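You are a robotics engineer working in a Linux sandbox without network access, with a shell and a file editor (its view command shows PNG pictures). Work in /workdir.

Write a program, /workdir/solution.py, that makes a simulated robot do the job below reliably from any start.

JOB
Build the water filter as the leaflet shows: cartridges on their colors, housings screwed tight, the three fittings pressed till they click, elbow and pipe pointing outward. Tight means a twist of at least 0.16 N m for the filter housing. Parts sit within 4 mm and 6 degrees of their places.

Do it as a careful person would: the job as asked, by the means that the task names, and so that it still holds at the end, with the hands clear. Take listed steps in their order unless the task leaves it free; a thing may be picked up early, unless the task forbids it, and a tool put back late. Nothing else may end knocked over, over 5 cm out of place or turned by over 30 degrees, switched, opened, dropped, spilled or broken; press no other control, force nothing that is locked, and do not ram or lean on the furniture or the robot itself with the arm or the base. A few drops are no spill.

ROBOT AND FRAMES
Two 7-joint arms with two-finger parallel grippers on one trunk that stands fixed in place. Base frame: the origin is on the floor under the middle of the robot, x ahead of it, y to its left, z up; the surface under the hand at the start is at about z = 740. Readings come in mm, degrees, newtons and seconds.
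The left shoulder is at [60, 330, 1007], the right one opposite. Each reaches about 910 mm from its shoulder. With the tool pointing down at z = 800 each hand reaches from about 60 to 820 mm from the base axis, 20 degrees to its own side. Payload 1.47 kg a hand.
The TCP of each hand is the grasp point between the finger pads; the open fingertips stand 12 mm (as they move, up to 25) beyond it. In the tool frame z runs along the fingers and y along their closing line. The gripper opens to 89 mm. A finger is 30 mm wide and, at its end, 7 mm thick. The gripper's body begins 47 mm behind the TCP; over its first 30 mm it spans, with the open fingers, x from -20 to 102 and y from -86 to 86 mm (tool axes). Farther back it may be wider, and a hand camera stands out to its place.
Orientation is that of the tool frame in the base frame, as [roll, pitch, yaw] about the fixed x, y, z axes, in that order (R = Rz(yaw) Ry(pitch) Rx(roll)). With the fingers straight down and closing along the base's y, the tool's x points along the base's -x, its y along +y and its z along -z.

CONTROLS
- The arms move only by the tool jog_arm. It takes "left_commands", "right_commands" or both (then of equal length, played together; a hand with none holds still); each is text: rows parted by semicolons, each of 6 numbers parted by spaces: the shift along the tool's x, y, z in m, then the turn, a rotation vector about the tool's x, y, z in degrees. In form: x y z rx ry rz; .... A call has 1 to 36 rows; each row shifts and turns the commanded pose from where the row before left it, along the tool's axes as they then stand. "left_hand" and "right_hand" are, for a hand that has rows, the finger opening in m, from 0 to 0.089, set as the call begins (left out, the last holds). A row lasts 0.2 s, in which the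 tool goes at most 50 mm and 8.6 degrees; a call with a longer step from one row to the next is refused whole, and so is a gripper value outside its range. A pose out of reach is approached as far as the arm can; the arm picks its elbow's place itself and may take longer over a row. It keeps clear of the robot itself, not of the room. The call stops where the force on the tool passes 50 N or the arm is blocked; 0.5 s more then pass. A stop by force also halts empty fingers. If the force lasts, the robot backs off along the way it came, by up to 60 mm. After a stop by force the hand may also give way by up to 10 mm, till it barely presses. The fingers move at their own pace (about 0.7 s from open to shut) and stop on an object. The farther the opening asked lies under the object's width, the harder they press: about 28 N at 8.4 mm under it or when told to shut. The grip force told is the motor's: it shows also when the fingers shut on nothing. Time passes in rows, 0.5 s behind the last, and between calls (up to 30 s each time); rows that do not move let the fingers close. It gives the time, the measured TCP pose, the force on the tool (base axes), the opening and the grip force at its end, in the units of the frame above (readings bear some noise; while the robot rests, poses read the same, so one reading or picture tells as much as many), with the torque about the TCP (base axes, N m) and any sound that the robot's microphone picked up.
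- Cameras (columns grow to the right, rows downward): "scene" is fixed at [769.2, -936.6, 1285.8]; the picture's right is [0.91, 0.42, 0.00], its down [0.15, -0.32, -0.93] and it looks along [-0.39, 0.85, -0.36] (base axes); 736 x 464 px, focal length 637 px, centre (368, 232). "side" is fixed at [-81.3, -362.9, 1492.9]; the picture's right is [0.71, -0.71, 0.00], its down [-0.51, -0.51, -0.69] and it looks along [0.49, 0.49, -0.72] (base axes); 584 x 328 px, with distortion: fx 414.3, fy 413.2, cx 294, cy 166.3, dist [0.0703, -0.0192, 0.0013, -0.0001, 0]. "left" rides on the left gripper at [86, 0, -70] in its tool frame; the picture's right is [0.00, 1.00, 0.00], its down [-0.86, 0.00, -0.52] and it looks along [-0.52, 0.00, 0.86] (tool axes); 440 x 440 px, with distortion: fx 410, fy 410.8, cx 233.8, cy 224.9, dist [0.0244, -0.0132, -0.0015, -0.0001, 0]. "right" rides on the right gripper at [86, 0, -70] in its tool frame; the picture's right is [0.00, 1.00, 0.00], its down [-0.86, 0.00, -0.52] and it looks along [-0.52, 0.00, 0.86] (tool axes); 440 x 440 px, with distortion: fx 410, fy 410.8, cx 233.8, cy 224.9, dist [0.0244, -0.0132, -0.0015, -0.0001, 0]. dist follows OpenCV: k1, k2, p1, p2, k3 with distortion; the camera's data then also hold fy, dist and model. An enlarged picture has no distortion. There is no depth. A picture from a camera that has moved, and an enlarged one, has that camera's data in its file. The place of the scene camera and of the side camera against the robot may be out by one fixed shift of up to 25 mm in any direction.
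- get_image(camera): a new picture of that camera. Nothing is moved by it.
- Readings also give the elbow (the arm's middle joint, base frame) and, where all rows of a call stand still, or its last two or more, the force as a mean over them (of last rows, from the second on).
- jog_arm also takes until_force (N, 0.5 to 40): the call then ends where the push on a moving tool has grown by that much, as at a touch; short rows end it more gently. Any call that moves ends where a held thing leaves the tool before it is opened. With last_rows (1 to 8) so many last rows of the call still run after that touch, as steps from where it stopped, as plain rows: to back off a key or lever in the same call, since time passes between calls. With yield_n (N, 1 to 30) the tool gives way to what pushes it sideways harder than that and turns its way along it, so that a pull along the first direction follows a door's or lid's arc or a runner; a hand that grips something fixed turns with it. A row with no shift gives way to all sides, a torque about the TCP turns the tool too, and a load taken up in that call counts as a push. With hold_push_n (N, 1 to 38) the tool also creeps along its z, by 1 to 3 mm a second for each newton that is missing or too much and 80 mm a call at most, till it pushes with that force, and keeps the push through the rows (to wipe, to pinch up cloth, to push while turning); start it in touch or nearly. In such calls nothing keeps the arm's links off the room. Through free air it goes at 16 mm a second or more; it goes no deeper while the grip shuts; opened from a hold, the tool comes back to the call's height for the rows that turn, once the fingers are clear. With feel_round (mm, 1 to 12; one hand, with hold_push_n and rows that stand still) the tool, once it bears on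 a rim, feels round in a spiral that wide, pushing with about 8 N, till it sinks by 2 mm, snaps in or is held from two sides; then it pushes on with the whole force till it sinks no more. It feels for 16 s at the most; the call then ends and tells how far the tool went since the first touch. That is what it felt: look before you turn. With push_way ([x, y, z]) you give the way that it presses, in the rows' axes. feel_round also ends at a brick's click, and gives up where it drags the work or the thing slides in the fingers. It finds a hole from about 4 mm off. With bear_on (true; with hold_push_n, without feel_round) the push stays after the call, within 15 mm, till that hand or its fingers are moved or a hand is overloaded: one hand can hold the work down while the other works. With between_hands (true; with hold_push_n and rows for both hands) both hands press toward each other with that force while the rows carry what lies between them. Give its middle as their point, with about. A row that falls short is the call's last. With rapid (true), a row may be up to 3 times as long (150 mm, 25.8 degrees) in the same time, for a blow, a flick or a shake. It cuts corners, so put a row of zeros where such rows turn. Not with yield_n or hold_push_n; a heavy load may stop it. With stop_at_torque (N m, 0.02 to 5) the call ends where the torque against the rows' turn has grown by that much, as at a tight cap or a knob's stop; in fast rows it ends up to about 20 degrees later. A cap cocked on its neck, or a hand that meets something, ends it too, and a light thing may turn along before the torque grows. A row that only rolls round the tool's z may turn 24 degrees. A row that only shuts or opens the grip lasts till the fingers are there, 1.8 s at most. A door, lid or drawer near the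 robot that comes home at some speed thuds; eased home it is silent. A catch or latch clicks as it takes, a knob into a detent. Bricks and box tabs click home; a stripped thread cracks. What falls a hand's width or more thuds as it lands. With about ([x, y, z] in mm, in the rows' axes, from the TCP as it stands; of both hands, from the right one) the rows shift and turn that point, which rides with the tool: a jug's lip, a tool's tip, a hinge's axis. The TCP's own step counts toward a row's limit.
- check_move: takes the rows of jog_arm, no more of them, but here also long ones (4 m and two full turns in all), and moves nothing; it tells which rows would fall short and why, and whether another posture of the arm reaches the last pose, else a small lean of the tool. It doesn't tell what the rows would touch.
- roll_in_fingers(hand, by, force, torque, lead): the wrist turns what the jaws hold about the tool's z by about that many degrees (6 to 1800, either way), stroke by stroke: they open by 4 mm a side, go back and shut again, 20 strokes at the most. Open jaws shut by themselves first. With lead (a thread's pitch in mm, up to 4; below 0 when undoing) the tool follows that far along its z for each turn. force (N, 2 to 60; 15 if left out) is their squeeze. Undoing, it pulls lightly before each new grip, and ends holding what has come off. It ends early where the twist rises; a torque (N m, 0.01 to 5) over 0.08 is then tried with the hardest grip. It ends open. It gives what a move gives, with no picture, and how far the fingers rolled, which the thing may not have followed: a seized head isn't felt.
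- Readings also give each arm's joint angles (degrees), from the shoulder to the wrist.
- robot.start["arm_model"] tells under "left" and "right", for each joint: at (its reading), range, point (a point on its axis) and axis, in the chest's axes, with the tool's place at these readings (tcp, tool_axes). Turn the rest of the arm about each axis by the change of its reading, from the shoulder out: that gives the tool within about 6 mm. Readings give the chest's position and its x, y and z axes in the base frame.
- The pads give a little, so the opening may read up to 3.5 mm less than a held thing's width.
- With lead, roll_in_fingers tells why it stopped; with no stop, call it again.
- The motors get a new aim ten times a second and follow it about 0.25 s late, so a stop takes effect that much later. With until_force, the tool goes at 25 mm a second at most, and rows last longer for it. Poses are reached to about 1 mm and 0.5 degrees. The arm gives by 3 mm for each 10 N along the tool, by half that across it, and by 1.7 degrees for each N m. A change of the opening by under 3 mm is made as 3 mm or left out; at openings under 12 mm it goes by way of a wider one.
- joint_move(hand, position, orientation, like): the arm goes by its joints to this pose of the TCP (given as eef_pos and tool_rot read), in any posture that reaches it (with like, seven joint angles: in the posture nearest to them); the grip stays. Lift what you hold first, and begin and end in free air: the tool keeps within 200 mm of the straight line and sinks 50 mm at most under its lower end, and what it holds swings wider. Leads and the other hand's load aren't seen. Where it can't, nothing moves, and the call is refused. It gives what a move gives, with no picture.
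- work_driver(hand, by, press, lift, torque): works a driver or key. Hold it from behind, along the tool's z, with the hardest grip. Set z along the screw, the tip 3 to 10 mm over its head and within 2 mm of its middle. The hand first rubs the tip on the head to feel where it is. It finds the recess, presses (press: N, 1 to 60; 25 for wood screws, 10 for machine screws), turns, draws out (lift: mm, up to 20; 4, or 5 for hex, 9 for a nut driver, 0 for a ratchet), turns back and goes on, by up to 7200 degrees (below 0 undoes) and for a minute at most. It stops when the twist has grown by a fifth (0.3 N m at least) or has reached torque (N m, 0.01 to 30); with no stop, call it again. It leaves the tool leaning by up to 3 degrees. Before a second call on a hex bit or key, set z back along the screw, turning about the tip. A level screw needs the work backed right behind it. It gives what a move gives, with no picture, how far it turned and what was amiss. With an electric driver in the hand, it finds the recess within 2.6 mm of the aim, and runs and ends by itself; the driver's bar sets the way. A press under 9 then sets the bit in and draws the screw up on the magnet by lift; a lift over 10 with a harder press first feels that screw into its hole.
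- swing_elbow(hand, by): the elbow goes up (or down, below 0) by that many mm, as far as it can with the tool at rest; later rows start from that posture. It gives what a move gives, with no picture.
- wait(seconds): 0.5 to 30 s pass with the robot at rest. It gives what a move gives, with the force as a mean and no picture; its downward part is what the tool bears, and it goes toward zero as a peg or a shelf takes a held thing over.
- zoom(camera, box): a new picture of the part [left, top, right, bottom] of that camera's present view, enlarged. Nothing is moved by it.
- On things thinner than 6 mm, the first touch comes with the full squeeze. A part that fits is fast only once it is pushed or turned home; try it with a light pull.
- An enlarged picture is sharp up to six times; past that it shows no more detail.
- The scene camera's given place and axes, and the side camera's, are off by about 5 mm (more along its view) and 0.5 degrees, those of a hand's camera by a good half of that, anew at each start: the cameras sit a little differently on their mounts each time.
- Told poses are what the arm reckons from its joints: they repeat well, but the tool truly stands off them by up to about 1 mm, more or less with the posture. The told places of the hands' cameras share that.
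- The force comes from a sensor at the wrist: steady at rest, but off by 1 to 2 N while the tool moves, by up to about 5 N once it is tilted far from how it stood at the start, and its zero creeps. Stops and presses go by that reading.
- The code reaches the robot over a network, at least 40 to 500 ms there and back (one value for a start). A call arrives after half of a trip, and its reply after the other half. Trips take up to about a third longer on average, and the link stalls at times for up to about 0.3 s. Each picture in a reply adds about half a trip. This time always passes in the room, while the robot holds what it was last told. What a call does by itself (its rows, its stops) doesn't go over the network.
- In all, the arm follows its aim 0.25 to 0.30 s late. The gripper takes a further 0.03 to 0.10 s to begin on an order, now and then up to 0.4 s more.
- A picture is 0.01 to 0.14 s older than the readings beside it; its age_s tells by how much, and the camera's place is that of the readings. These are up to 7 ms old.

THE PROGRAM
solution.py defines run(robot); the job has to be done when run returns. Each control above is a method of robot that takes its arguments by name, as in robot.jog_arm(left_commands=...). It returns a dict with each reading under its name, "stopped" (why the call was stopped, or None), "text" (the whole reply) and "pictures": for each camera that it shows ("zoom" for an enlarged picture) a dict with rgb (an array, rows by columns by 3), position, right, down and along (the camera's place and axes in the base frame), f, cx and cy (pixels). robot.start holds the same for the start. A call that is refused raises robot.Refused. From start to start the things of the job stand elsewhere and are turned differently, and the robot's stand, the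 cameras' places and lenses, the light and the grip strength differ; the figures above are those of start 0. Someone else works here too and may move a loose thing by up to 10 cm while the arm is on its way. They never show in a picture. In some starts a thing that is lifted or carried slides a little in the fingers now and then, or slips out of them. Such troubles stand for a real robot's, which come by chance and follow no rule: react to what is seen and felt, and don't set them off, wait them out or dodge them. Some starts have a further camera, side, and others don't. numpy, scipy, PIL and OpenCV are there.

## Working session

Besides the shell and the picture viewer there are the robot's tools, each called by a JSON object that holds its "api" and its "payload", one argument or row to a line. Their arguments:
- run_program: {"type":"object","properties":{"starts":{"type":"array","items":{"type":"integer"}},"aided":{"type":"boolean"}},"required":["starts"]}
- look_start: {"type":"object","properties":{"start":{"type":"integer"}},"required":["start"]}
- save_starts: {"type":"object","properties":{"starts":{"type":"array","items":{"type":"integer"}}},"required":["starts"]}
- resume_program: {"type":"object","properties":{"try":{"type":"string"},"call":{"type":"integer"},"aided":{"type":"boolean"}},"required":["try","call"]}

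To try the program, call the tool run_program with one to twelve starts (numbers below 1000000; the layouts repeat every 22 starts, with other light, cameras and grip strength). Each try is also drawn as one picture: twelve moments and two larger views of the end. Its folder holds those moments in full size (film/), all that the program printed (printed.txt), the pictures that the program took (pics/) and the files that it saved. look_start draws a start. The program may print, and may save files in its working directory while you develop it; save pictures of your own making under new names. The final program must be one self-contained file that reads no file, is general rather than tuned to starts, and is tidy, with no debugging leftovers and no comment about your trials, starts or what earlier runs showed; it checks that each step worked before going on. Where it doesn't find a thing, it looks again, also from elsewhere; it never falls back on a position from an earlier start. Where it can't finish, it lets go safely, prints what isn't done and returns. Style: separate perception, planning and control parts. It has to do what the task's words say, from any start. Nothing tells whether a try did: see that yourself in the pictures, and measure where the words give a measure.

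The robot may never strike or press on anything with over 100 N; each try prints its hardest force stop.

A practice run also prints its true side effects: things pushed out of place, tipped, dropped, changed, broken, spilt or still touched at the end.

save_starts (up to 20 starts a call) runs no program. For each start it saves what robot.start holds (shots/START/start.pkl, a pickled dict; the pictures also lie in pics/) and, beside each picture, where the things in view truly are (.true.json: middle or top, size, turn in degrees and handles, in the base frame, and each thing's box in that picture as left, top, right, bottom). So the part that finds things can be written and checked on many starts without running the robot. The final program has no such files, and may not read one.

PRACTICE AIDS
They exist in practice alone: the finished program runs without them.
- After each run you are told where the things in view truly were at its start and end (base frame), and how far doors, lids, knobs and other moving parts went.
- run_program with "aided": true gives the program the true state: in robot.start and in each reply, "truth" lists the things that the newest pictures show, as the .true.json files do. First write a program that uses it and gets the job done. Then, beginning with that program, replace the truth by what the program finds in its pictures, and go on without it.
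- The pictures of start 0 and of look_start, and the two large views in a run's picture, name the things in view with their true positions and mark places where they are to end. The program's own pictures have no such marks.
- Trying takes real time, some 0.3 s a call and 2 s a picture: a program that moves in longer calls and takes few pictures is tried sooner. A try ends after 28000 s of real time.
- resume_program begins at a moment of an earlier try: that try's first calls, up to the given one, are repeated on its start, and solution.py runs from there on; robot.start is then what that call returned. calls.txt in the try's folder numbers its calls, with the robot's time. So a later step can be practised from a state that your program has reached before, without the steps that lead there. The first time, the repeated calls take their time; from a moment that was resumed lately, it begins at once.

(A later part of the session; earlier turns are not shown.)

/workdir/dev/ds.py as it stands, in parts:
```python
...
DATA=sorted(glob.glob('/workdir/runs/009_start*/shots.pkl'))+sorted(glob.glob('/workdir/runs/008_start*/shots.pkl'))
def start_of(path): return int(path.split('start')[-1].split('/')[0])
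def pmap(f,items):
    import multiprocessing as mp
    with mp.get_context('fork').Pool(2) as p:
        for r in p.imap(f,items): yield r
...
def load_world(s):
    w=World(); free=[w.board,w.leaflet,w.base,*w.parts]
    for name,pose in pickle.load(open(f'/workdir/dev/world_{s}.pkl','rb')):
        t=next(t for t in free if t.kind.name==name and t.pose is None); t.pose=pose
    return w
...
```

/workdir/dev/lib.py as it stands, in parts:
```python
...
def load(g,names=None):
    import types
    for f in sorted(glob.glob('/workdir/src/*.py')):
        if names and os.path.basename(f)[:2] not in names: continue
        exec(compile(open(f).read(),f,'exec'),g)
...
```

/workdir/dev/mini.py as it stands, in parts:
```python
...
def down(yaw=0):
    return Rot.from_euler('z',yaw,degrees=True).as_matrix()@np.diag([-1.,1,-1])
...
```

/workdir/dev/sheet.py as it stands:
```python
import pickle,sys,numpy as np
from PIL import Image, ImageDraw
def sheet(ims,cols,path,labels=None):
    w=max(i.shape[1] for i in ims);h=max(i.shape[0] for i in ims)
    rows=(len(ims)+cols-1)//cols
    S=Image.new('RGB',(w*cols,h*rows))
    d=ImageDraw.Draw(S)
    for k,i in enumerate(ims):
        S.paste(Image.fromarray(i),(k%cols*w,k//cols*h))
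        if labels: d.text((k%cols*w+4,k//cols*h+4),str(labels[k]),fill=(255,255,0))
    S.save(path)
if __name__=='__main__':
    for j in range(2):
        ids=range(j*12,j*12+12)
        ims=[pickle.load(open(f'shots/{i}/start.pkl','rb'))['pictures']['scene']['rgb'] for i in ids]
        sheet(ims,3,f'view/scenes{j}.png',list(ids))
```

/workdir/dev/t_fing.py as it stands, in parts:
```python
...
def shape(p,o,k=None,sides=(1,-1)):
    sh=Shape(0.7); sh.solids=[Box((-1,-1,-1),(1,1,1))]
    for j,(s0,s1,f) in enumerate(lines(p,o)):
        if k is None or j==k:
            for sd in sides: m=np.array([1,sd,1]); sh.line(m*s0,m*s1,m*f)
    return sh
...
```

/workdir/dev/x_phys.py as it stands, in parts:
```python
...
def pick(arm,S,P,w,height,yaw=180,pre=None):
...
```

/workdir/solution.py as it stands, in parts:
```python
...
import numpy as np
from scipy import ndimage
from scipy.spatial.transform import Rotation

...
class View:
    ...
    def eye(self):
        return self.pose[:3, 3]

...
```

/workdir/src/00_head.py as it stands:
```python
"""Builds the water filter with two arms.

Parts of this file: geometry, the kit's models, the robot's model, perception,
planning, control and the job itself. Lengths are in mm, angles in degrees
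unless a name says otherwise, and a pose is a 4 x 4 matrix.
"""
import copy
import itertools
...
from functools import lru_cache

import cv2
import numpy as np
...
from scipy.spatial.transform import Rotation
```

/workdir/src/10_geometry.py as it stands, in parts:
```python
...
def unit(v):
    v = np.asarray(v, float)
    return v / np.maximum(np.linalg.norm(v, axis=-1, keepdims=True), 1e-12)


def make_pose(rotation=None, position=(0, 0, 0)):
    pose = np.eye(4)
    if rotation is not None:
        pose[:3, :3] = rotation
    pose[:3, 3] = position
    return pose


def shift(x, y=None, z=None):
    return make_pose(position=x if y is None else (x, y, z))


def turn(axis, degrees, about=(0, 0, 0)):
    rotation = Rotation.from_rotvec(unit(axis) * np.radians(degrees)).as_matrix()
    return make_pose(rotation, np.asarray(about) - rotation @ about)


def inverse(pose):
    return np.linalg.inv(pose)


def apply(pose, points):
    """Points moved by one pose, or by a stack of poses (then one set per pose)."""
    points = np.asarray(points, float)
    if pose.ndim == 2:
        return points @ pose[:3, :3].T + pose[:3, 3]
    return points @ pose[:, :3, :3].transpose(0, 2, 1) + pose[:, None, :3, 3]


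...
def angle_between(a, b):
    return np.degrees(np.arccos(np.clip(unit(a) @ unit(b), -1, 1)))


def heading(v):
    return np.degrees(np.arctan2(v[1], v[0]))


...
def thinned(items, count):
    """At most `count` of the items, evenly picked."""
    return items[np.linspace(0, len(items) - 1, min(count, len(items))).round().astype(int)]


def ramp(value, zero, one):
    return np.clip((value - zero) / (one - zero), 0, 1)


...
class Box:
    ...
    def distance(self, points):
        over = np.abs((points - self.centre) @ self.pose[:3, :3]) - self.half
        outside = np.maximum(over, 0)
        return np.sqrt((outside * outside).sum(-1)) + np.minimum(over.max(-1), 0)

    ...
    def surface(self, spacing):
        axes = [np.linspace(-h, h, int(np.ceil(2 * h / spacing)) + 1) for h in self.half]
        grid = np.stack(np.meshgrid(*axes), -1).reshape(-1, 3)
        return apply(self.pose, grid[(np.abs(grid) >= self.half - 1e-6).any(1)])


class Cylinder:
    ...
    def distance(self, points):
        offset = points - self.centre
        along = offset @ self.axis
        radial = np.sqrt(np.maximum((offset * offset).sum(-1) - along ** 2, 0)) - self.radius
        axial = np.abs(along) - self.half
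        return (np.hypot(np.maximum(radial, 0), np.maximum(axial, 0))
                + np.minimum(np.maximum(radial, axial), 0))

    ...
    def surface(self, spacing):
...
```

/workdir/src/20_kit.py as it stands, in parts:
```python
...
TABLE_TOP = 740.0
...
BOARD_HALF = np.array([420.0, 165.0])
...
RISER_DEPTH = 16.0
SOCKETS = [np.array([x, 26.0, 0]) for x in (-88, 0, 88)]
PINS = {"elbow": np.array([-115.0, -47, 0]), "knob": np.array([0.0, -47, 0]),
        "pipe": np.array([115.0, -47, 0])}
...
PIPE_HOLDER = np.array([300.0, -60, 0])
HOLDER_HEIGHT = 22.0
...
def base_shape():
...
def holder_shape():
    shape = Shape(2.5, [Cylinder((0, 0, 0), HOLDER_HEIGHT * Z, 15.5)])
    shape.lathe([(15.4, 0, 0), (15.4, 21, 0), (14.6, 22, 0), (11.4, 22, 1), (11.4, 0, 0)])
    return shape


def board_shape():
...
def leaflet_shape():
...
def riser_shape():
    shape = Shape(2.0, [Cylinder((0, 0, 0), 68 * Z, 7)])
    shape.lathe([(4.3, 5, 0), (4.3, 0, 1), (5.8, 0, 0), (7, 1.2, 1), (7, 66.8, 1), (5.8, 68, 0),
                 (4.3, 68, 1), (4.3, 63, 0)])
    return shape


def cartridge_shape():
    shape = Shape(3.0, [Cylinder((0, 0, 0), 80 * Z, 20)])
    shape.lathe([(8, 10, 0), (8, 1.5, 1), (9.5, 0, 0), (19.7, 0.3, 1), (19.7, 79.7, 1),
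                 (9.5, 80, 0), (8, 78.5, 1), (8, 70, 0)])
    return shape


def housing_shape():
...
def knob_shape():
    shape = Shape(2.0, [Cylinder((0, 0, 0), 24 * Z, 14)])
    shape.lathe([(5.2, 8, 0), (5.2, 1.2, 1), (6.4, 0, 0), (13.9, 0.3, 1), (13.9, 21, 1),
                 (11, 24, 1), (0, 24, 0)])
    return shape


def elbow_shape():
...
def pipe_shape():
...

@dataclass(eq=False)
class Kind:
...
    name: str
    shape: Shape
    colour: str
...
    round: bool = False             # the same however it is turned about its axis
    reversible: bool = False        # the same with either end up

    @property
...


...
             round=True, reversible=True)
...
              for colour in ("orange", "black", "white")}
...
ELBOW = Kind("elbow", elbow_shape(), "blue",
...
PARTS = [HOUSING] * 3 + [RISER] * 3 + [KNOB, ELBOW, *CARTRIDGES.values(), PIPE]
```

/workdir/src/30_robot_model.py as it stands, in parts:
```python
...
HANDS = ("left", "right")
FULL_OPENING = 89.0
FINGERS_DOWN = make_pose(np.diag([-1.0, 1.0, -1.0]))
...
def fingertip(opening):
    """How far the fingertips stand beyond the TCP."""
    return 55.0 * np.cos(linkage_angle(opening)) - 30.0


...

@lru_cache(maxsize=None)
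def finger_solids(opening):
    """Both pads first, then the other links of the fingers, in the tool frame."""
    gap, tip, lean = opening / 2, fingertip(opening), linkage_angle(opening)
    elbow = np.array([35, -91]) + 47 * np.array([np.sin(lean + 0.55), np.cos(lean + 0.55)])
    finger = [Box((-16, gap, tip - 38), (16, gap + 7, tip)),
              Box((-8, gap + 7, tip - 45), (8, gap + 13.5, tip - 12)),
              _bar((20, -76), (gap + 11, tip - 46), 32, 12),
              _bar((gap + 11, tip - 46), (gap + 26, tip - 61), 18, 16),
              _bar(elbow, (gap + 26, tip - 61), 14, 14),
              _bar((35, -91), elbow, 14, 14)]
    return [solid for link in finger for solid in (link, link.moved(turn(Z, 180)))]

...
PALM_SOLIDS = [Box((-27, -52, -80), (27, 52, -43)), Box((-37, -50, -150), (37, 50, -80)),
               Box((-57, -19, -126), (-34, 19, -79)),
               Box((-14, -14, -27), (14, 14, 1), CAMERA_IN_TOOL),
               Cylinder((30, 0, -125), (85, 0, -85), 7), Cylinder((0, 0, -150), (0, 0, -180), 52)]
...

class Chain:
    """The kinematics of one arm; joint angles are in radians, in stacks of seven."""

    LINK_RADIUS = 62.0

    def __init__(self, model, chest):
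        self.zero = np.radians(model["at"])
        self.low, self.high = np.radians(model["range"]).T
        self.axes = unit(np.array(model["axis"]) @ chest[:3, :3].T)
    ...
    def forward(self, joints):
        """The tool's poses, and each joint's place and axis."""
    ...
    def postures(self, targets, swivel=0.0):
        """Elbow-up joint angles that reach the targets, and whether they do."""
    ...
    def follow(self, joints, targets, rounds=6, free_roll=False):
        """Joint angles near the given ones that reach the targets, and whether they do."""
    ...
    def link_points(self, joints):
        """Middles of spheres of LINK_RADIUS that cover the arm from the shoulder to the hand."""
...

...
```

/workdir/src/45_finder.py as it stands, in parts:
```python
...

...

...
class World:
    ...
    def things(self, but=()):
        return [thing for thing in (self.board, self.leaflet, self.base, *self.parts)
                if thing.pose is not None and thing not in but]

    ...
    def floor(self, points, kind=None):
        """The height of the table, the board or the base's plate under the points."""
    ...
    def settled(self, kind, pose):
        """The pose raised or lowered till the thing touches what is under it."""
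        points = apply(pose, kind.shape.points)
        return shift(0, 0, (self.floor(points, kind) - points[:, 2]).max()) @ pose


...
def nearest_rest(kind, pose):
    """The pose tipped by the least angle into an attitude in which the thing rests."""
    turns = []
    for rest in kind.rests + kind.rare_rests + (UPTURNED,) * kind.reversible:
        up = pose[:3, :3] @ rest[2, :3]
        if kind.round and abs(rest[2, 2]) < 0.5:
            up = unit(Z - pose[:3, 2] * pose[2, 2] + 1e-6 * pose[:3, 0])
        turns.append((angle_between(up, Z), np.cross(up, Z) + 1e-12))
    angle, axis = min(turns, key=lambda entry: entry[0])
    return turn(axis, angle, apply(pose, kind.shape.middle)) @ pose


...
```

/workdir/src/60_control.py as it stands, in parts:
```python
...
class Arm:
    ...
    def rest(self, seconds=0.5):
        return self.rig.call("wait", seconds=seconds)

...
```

```bash
cd /workdir
python3 - <<'E'
p='src/45_finder.py'; s=open(p).read()
s=s.replace("LEAST_RATING = 0.42","LEAST_RATING = 0.36")
open(p,'w').write(s)
p='src/20_kit.py'; s=open(p).read()
a=s.index("@dataclass(eq=False)\nclass Kind")
s=s[:a]+'''@dataclass(eq=False)
class Kind:
    """What a thing looks like, how it can rest on a level top, and where it may be held."""
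    name: str
    shape: Shape
    colour: str
    rests: tuple
    rare_rests: tuple = ()
    holds: tuple = ()               # heights on the part for the pads' lowest corner
    round: bool = False             # the same however it is turned about its axis
    reversible: bool = False        # the same with either end up

    @property
    def length(self):
        return self.shape.points[:, 2].max()


UPRIGHT, LYING, UPTURNED = np.eye(4), turn(Y, -90), turn(X, 180)
BOARD = Kind("board", board_shape(), "green", (UPRIGHT,))
LEAFLET = Kind("leaflet", leaflet_shape(), "blue", (UPRIGHT,))
BASE = Kind("base", base_shape(), "white", (UPRIGHT,))
HOLDER = Kind("holder", holder_shape(), "green", (UPRIGHT,), round=True)
RISER = Kind("riser", riser_shape(), "yellow", (UPRIGHT, LYING), holds=(40, 33, 48, 20),
             round=True, reversible=True)
CARTRIDGES = {colour: Kind(f"{colour} cartridge", cartridge_shape(), colour, (UPRIGHT, LYING),
                           holds=(46, 34, 58, 22), round=True, reversible=True)
              for colour in ("orange", "black", "white")}
HOUSING = Kind("housing", housing_shape(), "blue", (LYING, UPRIGHT), (UPTURNED,),
               holds=(95, 62, 50, 72, 38), round=True)
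KNOB = Kind("knob", knob_shape(), "red", (UPRIGHT, LYING, UPTURNED), holds=(3, 8, 13), round=True)
ELBOW = Kind("elbow", elbow_shape(), "blue",
             (turn(Y, 12) @ turn(X, 90), turn(Y, 12) @ turn(X, -90), UPRIGHT), (UPTURNED,),
             holds=(3, 7, 12, 18))
PIPE = Kind("pipe", pipe_shape(), "steel", (turn(X, 94), turn(X, -94)), (UPRIGHT,),
            holds=(94, 43, 4, 14, 24, 55))
PARTS = [HOUSING] * 3 + [RISER] * 3 + [KNOB, ELBOW, *CARTRIDGES.values(), PIPE]
'''
open(p,'w').write(s)
p='src/45_finder.py'; s=open(p).read()
s=s.replace("kind.rests + kind.rare_rests + [UPTURNED] * kind.reversible","kind.rests + kind.rare_rests + (UPTURNED,) * kind.reversible")
open(p,'w').write(s)
p='src/30_robot_model.py'; s=open(p).read()
a=s.index("@lru_cache(maxsize=None)\ndef hand_points"); b=s.index("class Chain")
s=s[:a]+'''@lru_cache(maxsize=None)
def hand_points(opening):
    """Points on the fingertips, and on the rest of the hand, in the tool frame."""
    links = finger_solids(opening)
    body = [*links[4:], *PALM_SOLIDS]
    points = np.vstack([solid.surface(20) for solid in body])
    outside = np.all([solid.distance(points) > -0.5 for solid in body], axis=0)
    return (np.vstack([s.surface(8) for s in links[:2]] + [s.surface(16) for s in links[2:4]]),
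            points[outside])


'''+s[b:]
s+='''
    def solids(self, joints):
        """Solids that cover the arm and its hand."""
        tool = self.forward(joints)[0][0]
        knots = [self.shoulder, *self.link_points(joints)[0]]
        return ([Cylinder(a, b, self.LINK_RADIUS + 10) for a, b in itertools.pairwise(knots)]
                + [Box((-60, -90, -200), (115, 90, 25), tool)])
'''
open(p,'w').write(s)
E
cat > src/50_planning.py <<'E'

# =============================================================================
# Planning: grasps
# =============================================================================

PAD_HALF = 16.0         # half of a finger's width
FLOOR_GAP = 1.5         # left between a fingertip and what it reaches down to


@dataclass(eq=False)
class Grasp:
    pose: np.ndarray    # of the tool, in the part's frame
    width: float
    cost: float = 0.0
    play: float = 7.0   # how far each open finger stands from the part

    @property
    def opening(self):
        return min(round(self.width + 2 * self.play), FULL_OPENING) if self.width else 0

    @property
    def tilt(self):
        return angle_between(self.pose[:3, 2], -Z)


def tip_frame(tilt, depth, height, flip):
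    """The tool's axes at the fingertips, for a hand that leans from a part's axis toward its +x.

    The pads reach `depth` past the axis and come down to `height` on it.
    """
    sine, cosine = np.sin(np.radians(tilt)), np.cos(np.radians(tilt))
    return (shift(PAD_HALF * cosine - depth, 0, height + PAD_HALF * sine) @ turn(Y, tilt)
            @ FINGERS_DOWN @ turn(Z, 180 * flip))


@lru_cache(maxsize=None)
def skin(kind):
    return np.vstack([solid.surface(1.5) for solid in kind.shape.solids])


def pinch(kind, frame):
    """The grasp that the pads make when they close from this tip frame; None if it is unsound."""
    local = apply(inverse(frame), skin(kind))
    between = local[(np.abs(local[:, 0]) < PAD_HALF + 1.5) & (local[:, 2] < 1.5) & (local[:, 2] > -40)]
    if not len(between):
        return None
    low, high = between[:, 1].min(), between[:, 1].max()
    held = between[(np.abs(between[:, 0]) < PAD_HALF - 2.5) & (between[:, 2] < -2.5)]
    sides = [held[np.abs(held[:, 1] - end) < 0.15][:, ::2] for end in (low, high)]
    if not (len(sides[0]) and len(sides[1])) or high - low > FULL_OPENING - 12:
        return None
    skew = distance.cdist(*(thinned(side, 60) for side in sides)).min() / (high - low)
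    span = max(np.linalg.norm(np.ptp(side, axis=0)) for side in sides)
    if skew > 0.13 or span < 3:
        return None
    pose = frame @ shift(0, (low + high) / 2, -fingertip(high - low))
    return Grasp(pose, high - low, 1.5 * ramp(span, 18, 3) + 4 * skew)


def grasps(world, kind, pose):
    """Ways to hold a part, cheapest first, each with the part's poses in which it may be used."""
    flipped = shift(0, 0, kind.length) @ UPTURNED
    found = []
    for part in [pose] + [pose @ flipped] * kind.reversible:
        up = part[2, :3]
        if kind.round and abs(up[2]) < 0.75:
            part = part @ turn(Z, heading(up))
        if up[2] > 0.75:
            found += standing_grasps(kind, part, np.eye(4))
        elif up[2] > -0.75:
            found += lying_grasps(world, kind, part)
        elif not kind.reversible:
            found += standing_grasps(kind, part, flipped)
    found = [(replace(grasp, play=play, cost=grasp.cost + extra), poses) for grasp, poses in found
             if grasp for play, extra in ((7.0, 0), (3.5, 1.5))]
    return sorted(found, key=lambda entry: entry[0].cost)


def standing_grasps(kind, pose, top):
    turns = [turn(Z, angle) for angle in range(0, 360, 15)]
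    found = []
    for tilt, height in itertools.product((0, 15, 30, 45, 60), kind.holds):
        depth = PAD_HALF * np.cos(np.radians(tilt)) + 10 * np.sin(np.radians(tilt))
        for side in [np.eye(4)] if kind.round else turns:
            grasp = pinch(kind, top @ side @ tip_frame(tilt, depth, height, 0))
            if grasp:
                grasp.cost += tilt / 25 + 0.15 * kind.holds.index(height)
                poses = [pose @ way for way in turns] if kind.round else [pose]
                found += [(replace(grasp, pose=grasp.pose @ turn(Z, flip)), poses)
                          for flip in ((0, 180) if tilt else (0,))]
    return found


def lying_grasps(world, kind, pose):
    above = turn(Z, heading(pose[2, :3]))
    found = []
    for tilt, height in itertools.product((45, 38, 52, 30, 60, 70, 90), kind.holds):
        depth = PAD_HALF * np.cos(np.radians(tilt)) + 14 * np.sin(np.radians(tilt))
        grasp = pinch(kind, above @ tip_frame(tilt, depth, height, 0))
        width = grasp.width if grasp else 24
        for _ in range(2):
            tool = pose @ above @ tip_frame(tilt, depth, height, 0)
            tips = apply(tool, [(x, y * (width / 2 + reach), 0) for x in (-PAD_HALF, 0, PAD_HALF)
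                                for y in (-1, 1) for reach in (0, 7, 14)])
            depth -= max(0, (world.floor(tips) + FLOOR_GAP - tips[:, 2]).max())
        grasp = pinch(kind, above @ tip_frame(tilt, depth, height, 0))
        if grasp:
            grasp.cost += abs(tilt - 45) / 40
            found += [(replace(grasp, pose=grasp.pose @ turn(Z, flip)), [pose]) for flip in (0, 180)]
    return found


def presses(kind):
    """Ways to push a fitting home: shut fingers on its top, or for the pipe pads on its shoulder."""
    found = []
    for tilt, side, flip in itertools.product((0, 10, 20, 30, 40, 50, 60), range(0, 360, 15), (0, 1)):
        cosine = np.cos(np.radians(tilt))
        if kind is PIPE and tilt >= 30:
            frame, width = tip_frame(tilt, 2 * PAD_HALF * cosine - 1, 40, flip), 9.6
        elif kind is not PIPE and tilt <= 30 and (tilt or not flip):
            frame, width = tip_frame(tilt, PAD_HALF * cosine * (2 if tilt else 1), kind.length, flip), 0
        else:
            continue
        found.append(Grasp(turn(Z, side) @ frame @ shift(0, 0, -fingertip(width)), width,
                           abs(tilt - 40 * (kind is PIPE)) / 20, play=5.0))
    return found


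# =============================================================================
# Planning: free room, reach and routes
# =============================================================================

APPROACH = 60.0         # the empty hand comes this far along its own axis
ROBOT_BODY = [Box((-300, -200, 0), (110, 200, 1800))]


class Room:
    """What an arm has to keep clear of."""

    SIDE, BACK = 560.0, 560.0       # how far beyond the board's middle there is sure to be no wall
    SIGHT = 45.0                    # clearances are told up to this size

    def __init__(self, world, but=(), more=()):
        self.solids = [*ROBOT_BODY, *more]
        self.limit = np.array([1000.0, 700.0])
        for thing in world.things(but):
            slab = shift(0, 0, -2 * (thing.kind in (BOARD, BASE)))
            self.solids += [thing.solids[0].moved(slab), *thing.solids[1:]]
        if world.board.pose is not None:
            self.limit = np.maximum(world.board.pose[:2, 3] + (self.BACK, self.SIDE), 620)
        if world.leaflet.pose is None:
            edge = 540 if world.board.pose is None else world.board.pose[0, 3] + BOARD_HALF[1] + 30
            self.solids.append(Box((edge, -450, TABLE_TOP), (1100, 450, 1005)))

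    def clearance(self, points):
        """For each set of points, its least distance from anything; level tops count 2 mm lower."""
        gap = np.minimum(points[..., 2].min(1) - TABLE_TOP + 2, (self.limit - points[..., :2].max(1)).min(1))
        return np.minimum(gap, least_distance(self.solids, points, self.SIGHT))


def least_distance(solids, points, sight):
    centres = (points.min(1) + points.max(1)) / 2
    radii = np.linalg.norm(points.max(1) - centres, axis=1)
    gap = np.full(len(points), sight)
    for solid in solids:
        near = (solid.distance(centres) < radii + gap) & (gap > 0)
        if near.any():
            gap[near] = np.minimum(gap[near], solid.distance(points[near]).min(1))
    return gap


def posture_costs(chain, room, joints):
    """A price for each posture that grows as joints near their limits and links near things."""
    links = chain.link_points(joints)
    tools = chain.forward(joints)[0]
    gap = np.minimum.reduce([links[..., 2].min(1) - TABLE_TOP,
                             (room.limit - links[..., :2].max(1)).min(1),
                             least_distance(room.solids, links[:, 2:], 120.0)]) - chain.LINK_RADIUS
    column = np.stack([np.tile(chain.shoulder - k * 70 * Z, (len(joints), 1)) for k in range(4)], 1)
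    hand = apply(tools, [(0, 0, -20), (0, 0, -100), (70, 0, -80), (0, 0, -190)])
    own = np.concatenate([column, links[:, :6]], 1)
    gap = np.minimum(gap, np.linalg.norm(hand[:, :, None] - own[:, None], axis=3).min((1, 2)) - 115)
    spare = chain.spare(joints)
    return np.where((gap > 8) & (spare > 3), 2 * ramp(gap, 45, 8) + 1.5 * ramp(spare, 20, 3), np.inf)


def solve_postures(chain, room, tools, also):
    """Postures for the tool poses from which the poses in `also` can be reached too, with prices."""
    joints, costs = np.zeros((len(tools), 7)), np.full(len(tools), np.inf)
    wrists = tools[:, :3, 3] - 250 * tools[:, :3, 2] - chain.shoulder
    for swivel in (0, 45, -45):
        todo = np.flatnonzero((costs > 1.5) & (np.linalg.norm(wrists, axis=1) < 800))
        if not len(todo):
            break
        found, reached = chain.postures(tools[todo], swivel)
        todo, found = todo[reached], found[reached]
        if not len(todo):
            continue
        price = posture_costs(chain, room, found)
        farther = tools[todo].copy()
        farther[:, :3, 3] += 12 * unit(wrists[todo])
        for poses in (farther, *(poses[todo] for poses in also)):
            near, reached = chain.follow(found, poses)
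            jump = np.degrees(np.abs(near - found).max(1))
            price = np.maximum(price, np.where(reached & (jump < 50), ramp(jump, 25, 50)
                                               + posture_costs(chain, room, near), np.inf))
        price += abs(swivel) / 90
        better = price < costs[todo]
        joints[todo[better]], costs[todo[better]] = found[better], price[better]
    return joints, costs


def route(chain, room, start, goal, opening, load=None):
    """Postures between which the arm can swing by its joints from start to goal, or None."""
    body = np.vstack([thinned(points, 150) for points in hand_points(round(opening))]
                     + ([] if load is None else [thinned(load, 120)]))

    def is_clear(one, other):
        count = int(np.degrees(np.abs(other - one).max()) / 2.5) + 2
        joints = np.linspace(one, other, count)
        tools = chain.forward(joints)[0]
        points = apply(tools, body)
        gap = room.clearance(points)
        moved = [np.linalg.norm(points - points[end], axis=2).max(1) for end in (0, -1)]
        wanted = np.minimum(22, np.minimum(gap[0] + 0.1 * moved[0], gap[-1] + 0.1 * moved[1]) - 1)
        places = tools[:, :3, 3]
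        bulge = np.linalg.norm(places - np.linspace(places[0], places[-1], count), axis=1).max()
        return ((gap >= wanted).all() and bulge < 170
                and places[:, 2].min() > places[[0, -1], 2].min() - 40
                and np.isfinite(posture_costs(chain, room, joints[1:-1] if count > 2 else joints[1:])).all())

    def raised(joints, height):
        tool = chain.forward(joints)[0][0]
        for inward in (0, 0.5, 1.0):
            step = height * (Z + inward * unit((chain.shoulder - tool[:3, 3]) * (1, 1, 0)))
            found, reached = chain.follow(joints, (shift(step) @ tool)[None], rounds=12)
            if reached[0]:
                return found[0]
        return joints

    lifts = sorted(itertools.product((0, 35, 70, 120, 190, 280), repeat=2), key=sum)
    for through_middle, (first, second) in itertools.product((False, True), lifts):
        stops = [raised(start, first)] * (first > 0) + [raised(goal, second)] * (second > 0)
        if through_middle:
            middle = (raised(start, first) + raised(goal, second)) / 2
            middle[[1, 3, 4, 5]] = np.radians([-25, 115, 0, 75])
            stops.insert(int(first > 0), middle)
        if all(is_clear(*leg) for leg in itertools.pairwise([start, *stops, goal])):
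            return stops + [goal]
    return None


# =============================================================================
# Planning: moving a part
# =============================================================================

@dataclass(eq=False)
class Target:
    """Where a part is to be set down."""
    pose: np.ndarray
    entry: float = 0.0          # how deep it goes into or over something there
    host: Thing = None          # what takes it, if not just a level top
    any_heading: bool = False
    most_tilt: float = 180.0    # of the hand against the part's axis


@dataclass(eq=False)
class Reach:
    """A posture in which an arm holds a part, that stands in this pose, with this grasp."""
    arm: "Arm"
    grasp: Grasp
    pose: np.ndarray
    joints: np.ndarray
    cost: float

    @property
    def tool(self):
        return self.pose @ self.grasp.pose


@dataclass(eq=False)
class Move:
    pick: Reach
    place: Reach
    target: Target

    @property
    def cost(self):
        travel = np.abs(self.pick.joints - self.place.joints).max()
        travel += np.abs(self.pick.joints - self.pick.arm.joints).max()
        return self.pick.grasp.cost + self.pick.cost + self.place.cost + 0.12 * travel


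class Planner:
    """Finds which arm can take a part how, and put it where."""

    def __init__(self, world, arms):
        self.world, self.arms = world, arms
        self.active = None          # the arm that is over the table; the other one is parked
        self.failed = []            # (arm, tool pose) that went wrong and isn't tried again

    def room(self, arm, but=()):
        other = next(other for other in self.arms if other is not arm)
        return Room(self.world, but, other.chain.solids(other.parking))

    def reaches(self, thing, options, lift, arms=None, touching=False):
        """Those of the (grasp, part's pose) options that the arms can take up and leave again."""
        costs = self.hand_costs(thing, options, lift, touching)
        options = [option for option, cost in zip(options, costs) if cost < np.inf]
        if not options:
            return []
        tools = np.array([pose @ grasp.pose for grasp, pose in options])
        also = (tools @ shift(0, 0, -APPROACH), shift(0, 0, lift) @ tools)
        found = []
        for arm in arms or self.arms:
            joints, prices = solve_postures(arm.chain, self.room(arm, (thing,)), tools, also)
            prices += costs[costs < np.inf] + 0.4 * (arm is not self.active)
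            for failed_arm, tool in self.failed:
                prices += 4 * (failed_arm is arm) * (np.abs(tools - tool) < [0.3, 0.3, 0.3, 25]).all((1, 2))
            found += [Reach(arm, grasp, pose, posture, price)
                      for (grasp, pose), posture, price in zip(options, joints, prices) if price < np.inf]
        return found

    def hand_costs(self, thing, options, lift, touching=False):
        """A price for each option that grows as the hand comes near things."""
        room, costs = Room(self.world, (thing,)), np.zeros(len(options))
        own = {grasp: fits_round(thing.kind, grasp, touching) for grasp in {grasp for grasp, _ in options}}
        costs += [0 if own[grasp] else np.inf for grasp, _ in options]
        tools = np.array([pose @ grasp.pose for grasp, pose in options])
        sizes = [(round(grasp.width), grasp.opening) for grasp, _ in options]
        for size in set(sizes):
            shut, opened = hand_points(size[0]), hand_points(size[1])
            stages = [(opened, 0, 0), (shut, 0, 0), (opened, APPROACH / 3, 0), (opened, APPROACH, 0),
                      (shut, 0, lift / 3), (shut, 0, lift)]
            for (tips, body), back, up in stages:
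                for points, least, ample in ((tips, 3.0, 9.0), (body, 7.0, 25.0)):
                    todo = np.flatnonzero([size == other for other in sizes] & (costs < np.inf))
                    if len(todo):
                        gap = room.clearance(apply(shift(0, 0, up) @ tools[todo] @ shift(0, 0, -back), points))
                        costs[todo] = np.maximum(costs[todo], np.where(gap < least, np.inf,
                                                                       2 * ramp(gap, ample, least)))
        return costs

    def places(self, thing, grasps_, target, arms=None):
        """The reaches with which the part, held with one of these grasps, gets to the target."""
        centre = apply(target.pose, thing.kind.shape.middle * (abs(target.pose[2, 2]) < 0.5))
        axis = target.pose[:3, 2] if target.host else Z
        headings = range(0, 360, 15) if target.any_heading or thing.kind.round else (0,)
        poses = [turn(axis, angle, centre) @ target.pose for angle in headings]
        if not (target.host or thing.kind.round and abs(target.pose[2, 2]) > 0.5):
            gaps = Room(self.world, (thing,)).clearance(apply(shift(0, 0, 12) @ np.array(poses),
                                                              thing.kind.shape.points))
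            poses = [pose for pose, gap in zip(poses, gaps) if gap > 12]
        options = [(grasp, pose) for grasp in grasps_ if grasp.tilt <= target.most_tilt for pose in poses]
        return self.reaches(thing, options, target.entry + 20, arms) if options else []

    def move(self, thing, pose, target):
        """The best way to bring the part from this pose to the target in one grip, or None."""
        best, ways = None, grasps(self.world, thing.kind, pose)
        ways = [way for way in ways if way[0].tilt <= target.most_tilt]
        while ways and (best is None or ways[0][0].cost + 1.2 < best.cost):
            count = max(1, 96 // len(ways[0][1]))
            batch, ways = ways[:count], ways[count:]
            picks = self.reaches(thing, [(grasp, part) for grasp, parts in batch for part in parts], 45)
            usable = sorted({pick.grasp for pick in picks}, key=lambda grasp: grasp.cost)
            while usable and (best is None or usable[0].cost + 1.2 < best.cost):
                count = 6 if target.any_heading or thing.kind.round else 96
                places, usable = self.places(thing, usable[:count], target), usable[count:]
                moves = [Move(pick, place, target) for pick in picks for place in places
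                         if pick.grasp is place.grasp and pick.arm is place.arm]
                best = min(moves + [best] * bool(best), key=lambda move: move.cost, default=None)
        return best

    def plan(self, thing, goal):
        """The next move on the part's way to the goal: straight there, or to where it is regripped."""
        direct = self.move(thing, thing.pose, goal)
        if direct and direct.cost < 7:
            return direct
        fallback = None
        for target in self.stopovers(thing, goal):
            first = self.move(thing, thing.pose, target)
            second = first and self.move(thing, first.place.pose, goal)
            if second:
                return direct if direct and direct.cost < max(first.cost, second.cost) + 2 else first
            fallback = fallback or first
        return direct or fallback

    def stopovers(self, thing, goal):
        """Places where the part may be set down on its way, the handiest first."""
        kind, world = thing.kind, self.world
        spots = self.free_spots(thing, goal.pose[:3, 3])
        if kind is PIPE:
            targets = [Target(world.board.pose @ shift(PIPE_HOLDER), HOLDER_HEIGHT, world.board, True),
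                       replace(goal, any_heading=True, most_tilt=180)]
        else:
            targets = [Target(shift(spot), any_heading=True) for spot in spots]
        lying = [rest for rest in kind.rests if abs(rest[2, 2]) < 0.5]
        return targets + [Target(world.settled(kind, shift(spot - apply(rest, kind.shape.middle)) @ rest),
                                 any_heading=True) for spot in spots[:4] for rest in lying]

    def free_spots(self, thing, toward, count=7):
        """Clear places on the board, near the way from the part to a point and in easy reach."""
        board = self.world.board.pose
        spots = apply(board, [(x, y, 0) for x in range(-375, 376, 25) for y in range(-125, 126, 25)])
        others = self.world.solids(but=(thing, self.world.board)) + self.world.board.solids[1:]
        gap = least_distance(others, (spots + 12 * Z)[:, None], 110.0)
        stretch = np.min([np.abs(np.linalg.norm((spots - arm.chain.shoulder)[:, :2], axis=1) - 480)
                          for arm in self.arms], axis=0)
        detour = np.linalg.norm(spots - thing.middle, axis=1) + np.linalg.norm(spots - toward, axis=1)
        costs = np.where(gap > 48, detour / 200 + stretch / 100 - gap / 25, np.inf)
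        chosen = []
        while len(chosen) < count and costs.min() < np.inf:
            chosen.append(spots[costs.argmin()])
            costs[np.linalg.norm(spots - chosen[-1], axis=1) < 85] = np.inf
        return chosen


def fits_round(kind, grasp, touching):
    """Whether the hand gets to the grasp without meeting the part anywhere but with its pads."""
    for opening, back in ((grasp.opening, 0), (grasp.opening, APPROACH / 3), (round(grasp.width), 0)):
        tips, body = hand_points(opening)
        tool = grasp.pose @ shift(0, 0, -back)
        shut = opening < grasp.opening or not opening
        for points, least in ((tips, -2.0 if shut or touching else 2.0), (body, 2.5 if shut else 4.0)):
            if min(solid.distance(apply(tool, points)).min() for solid in kind.shape.solids) < least:
                return False
    return True
E
python3 - <<'E'
p='/workdir/src/00_head.py'; s=open(p).read()
s=s.replace("from dataclasses import dataclass, field","from dataclasses import dataclass, field, replace").replace("from scipy import ndimage\n","from scipy.spatial import distance\n")
open(p,'w').write(s)
E
cat > dev/t_plan.py <<'E'
import os; os.environ['OMP_NUM_THREADS']=os.environ['OPENBLAS_NUM_THREADS']='1'
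exec(open('/workdir/dev/ds.py').read())
class FakeArm:
    def __init__(s,hand,st):
        chest=make_pose(np.array(st["chest axes"]).T,st["chest position"]); s.hand=hand; s.chain=Chain(st['arm_model'][hand],chest)
        side=1 if hand=='left' else -1
        s.parking=s.chain.postures((shift(290,side*440,1120)@turn(Z,180+side*25)@FINGERS_DOWN)[None])[0][0]; s.joints=s.parking
st=pickle.load(open('/workdir/shots/0/start.pkl','rb'))
HT=float(os.environ.get('HT',20))
def goals(w):
    B=w.base.pose; g=[]
    for s in SOCKETS: g.append((RISER,Target(B@shift(s-RISER_DEPTH*Z),28,w.base)))
    for s,c in zip(SOCKETS,('white','black','orange')): g.append((CARTRIDGES[c],Target(B@shift(s),52,w.base)))
    for s in SOCKETS: g.append((HOUSING,Target(B@shift(s+6*Z),75,w.base,most_tilt=HT)))
    g+=[(KNOB,Target(B@shift(PINS['knob']),13,w.base)),(ELBOW,Target(B@shift(PINS['elbow'])@turn(Z,180),13,w.base)),(PIPE,Target(B@shift(PINS['pipe']),13,w.base))]
    return g
def sim(w,name):
    arms=[FakeArm(h,st) for h in HANDS]; P=Planner(w,arms); done=[]; line=f'{name}: '; t0=time.time()
    for kind,goal in goals(w):
        cands=[p for p in w.parts if p.kind is kind and p not in done]
        for step in range(4):
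            t1=time.time()
            for th in cands:
                m=P.plan(th,goal)
                if m: break
            if not m: line+=f'{kind.name[:3]}:NONE '; th.pose=goal.pose; done.append(th); break
            cands=[th]; arm=m.pick.arm; ch=arm.chain
            if P.active not in (None,arm): P.active.joints=P.active.parking
            P.active=arm; r=''
            q=ch.follow(m.pick.joints,(m.pick.tool@shift(0,0,-APPROACH))[None])[0][0]
            a=route(ch,P.room(arm),arm.joints,q,m.pick.grasp.opening)
            q0=ch.follow(m.pick.joints,(shift(0,0,45)@m.pick.tool)[None])[0][0]; q1=ch.follow(m.place.joints,(shift(0,0,m.target.entry+20)@m.place.tool)[None])[0][0]
            b=route(ch,P.room(arm,(th,)),q0,q1,m.pick.grasp.width,apply(inverse(m.pick.grasp.pose),kind.shape.points))
            arm.joints=ch.follow(m.place.joints,(m.place.tool@shift(0,0,-APPROACH))[None])[0][0]
            th.pose=m.place.pose
            tag='' if m.target is goal else '>'+('H' if m.target.host is w.board else 'P' if m.target.host else 'S' if th.pose[2,2]>.5 else 'L')
            line+=f'{kind.name[:3]}{tag}{arm.hand[0].upper()}{m.pick.grasp.tilt:.0f}c{m.cost:.0f}{"" if a and b else "[NOROUTE]"}{f"({time.time()-t1:.0f}s)" if time.time()-t1>5 else ""} '
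            if m.target is goal: done.append(th); break
        else: line+='LOOP '; th.pose=goal.pose; done.append(th)
        if kind in (KNOB,ELBOW,PIPE):
            rs=P.reaches(th,[(g,th.pose) for g in presses(kind)],0,touching=True)
            b=min(rs,key=lambda r:r.cost+r.grasp.cost,default=None); line+=f'press{b.grasp.tilt:.0f}c{b.cost:.0f} ' if b else 'press:NONE '
    return line+f't={time.time()-t0:.0f}'
def one(s): return sim(load_world(s),s)
if __name__=='__main__':
    for l in pmap(one,[int(a) for a in sys.argv[1:]] or [start_of(p) for p in DATA if start_of(p) not in (22,23,25)]): print(l,flush=True)
E
timeout 500 python3 dev/t_plan.py 44 45
```

```text
44: risL0c2[NOROUTE] risL0c2 risL0c2 whiL0c0 blaL0c1 oraL15c2 hou>SL38c1 houL0c1 hou>SL45c1 houL0c2 hou>SL52c2[NOROUTE] houR0c2 knoR15c6(6s) press20c1 elb>SL45c4[NOROUTE] elbL15c3 press0c1 pip>LL90c5(6s) pip>HL60c5(5s) pipR30c3 press40c4 t=39
45: risR30c3 risR15c2 risR15c2 whiL30c3 blaL15c2 oraL0c1 hou>SL90c4 houL15c3[NOROUTE] hou>SL45c1[NOROUTE] houR15c3[NOROUTE] hou>SL60c2 houL0c2 knoL15c2 press20c0 elb>SL38c2 elbL15c2 press20c0 pip>HR52c4 pipR0c2 press40c0 t=32
```

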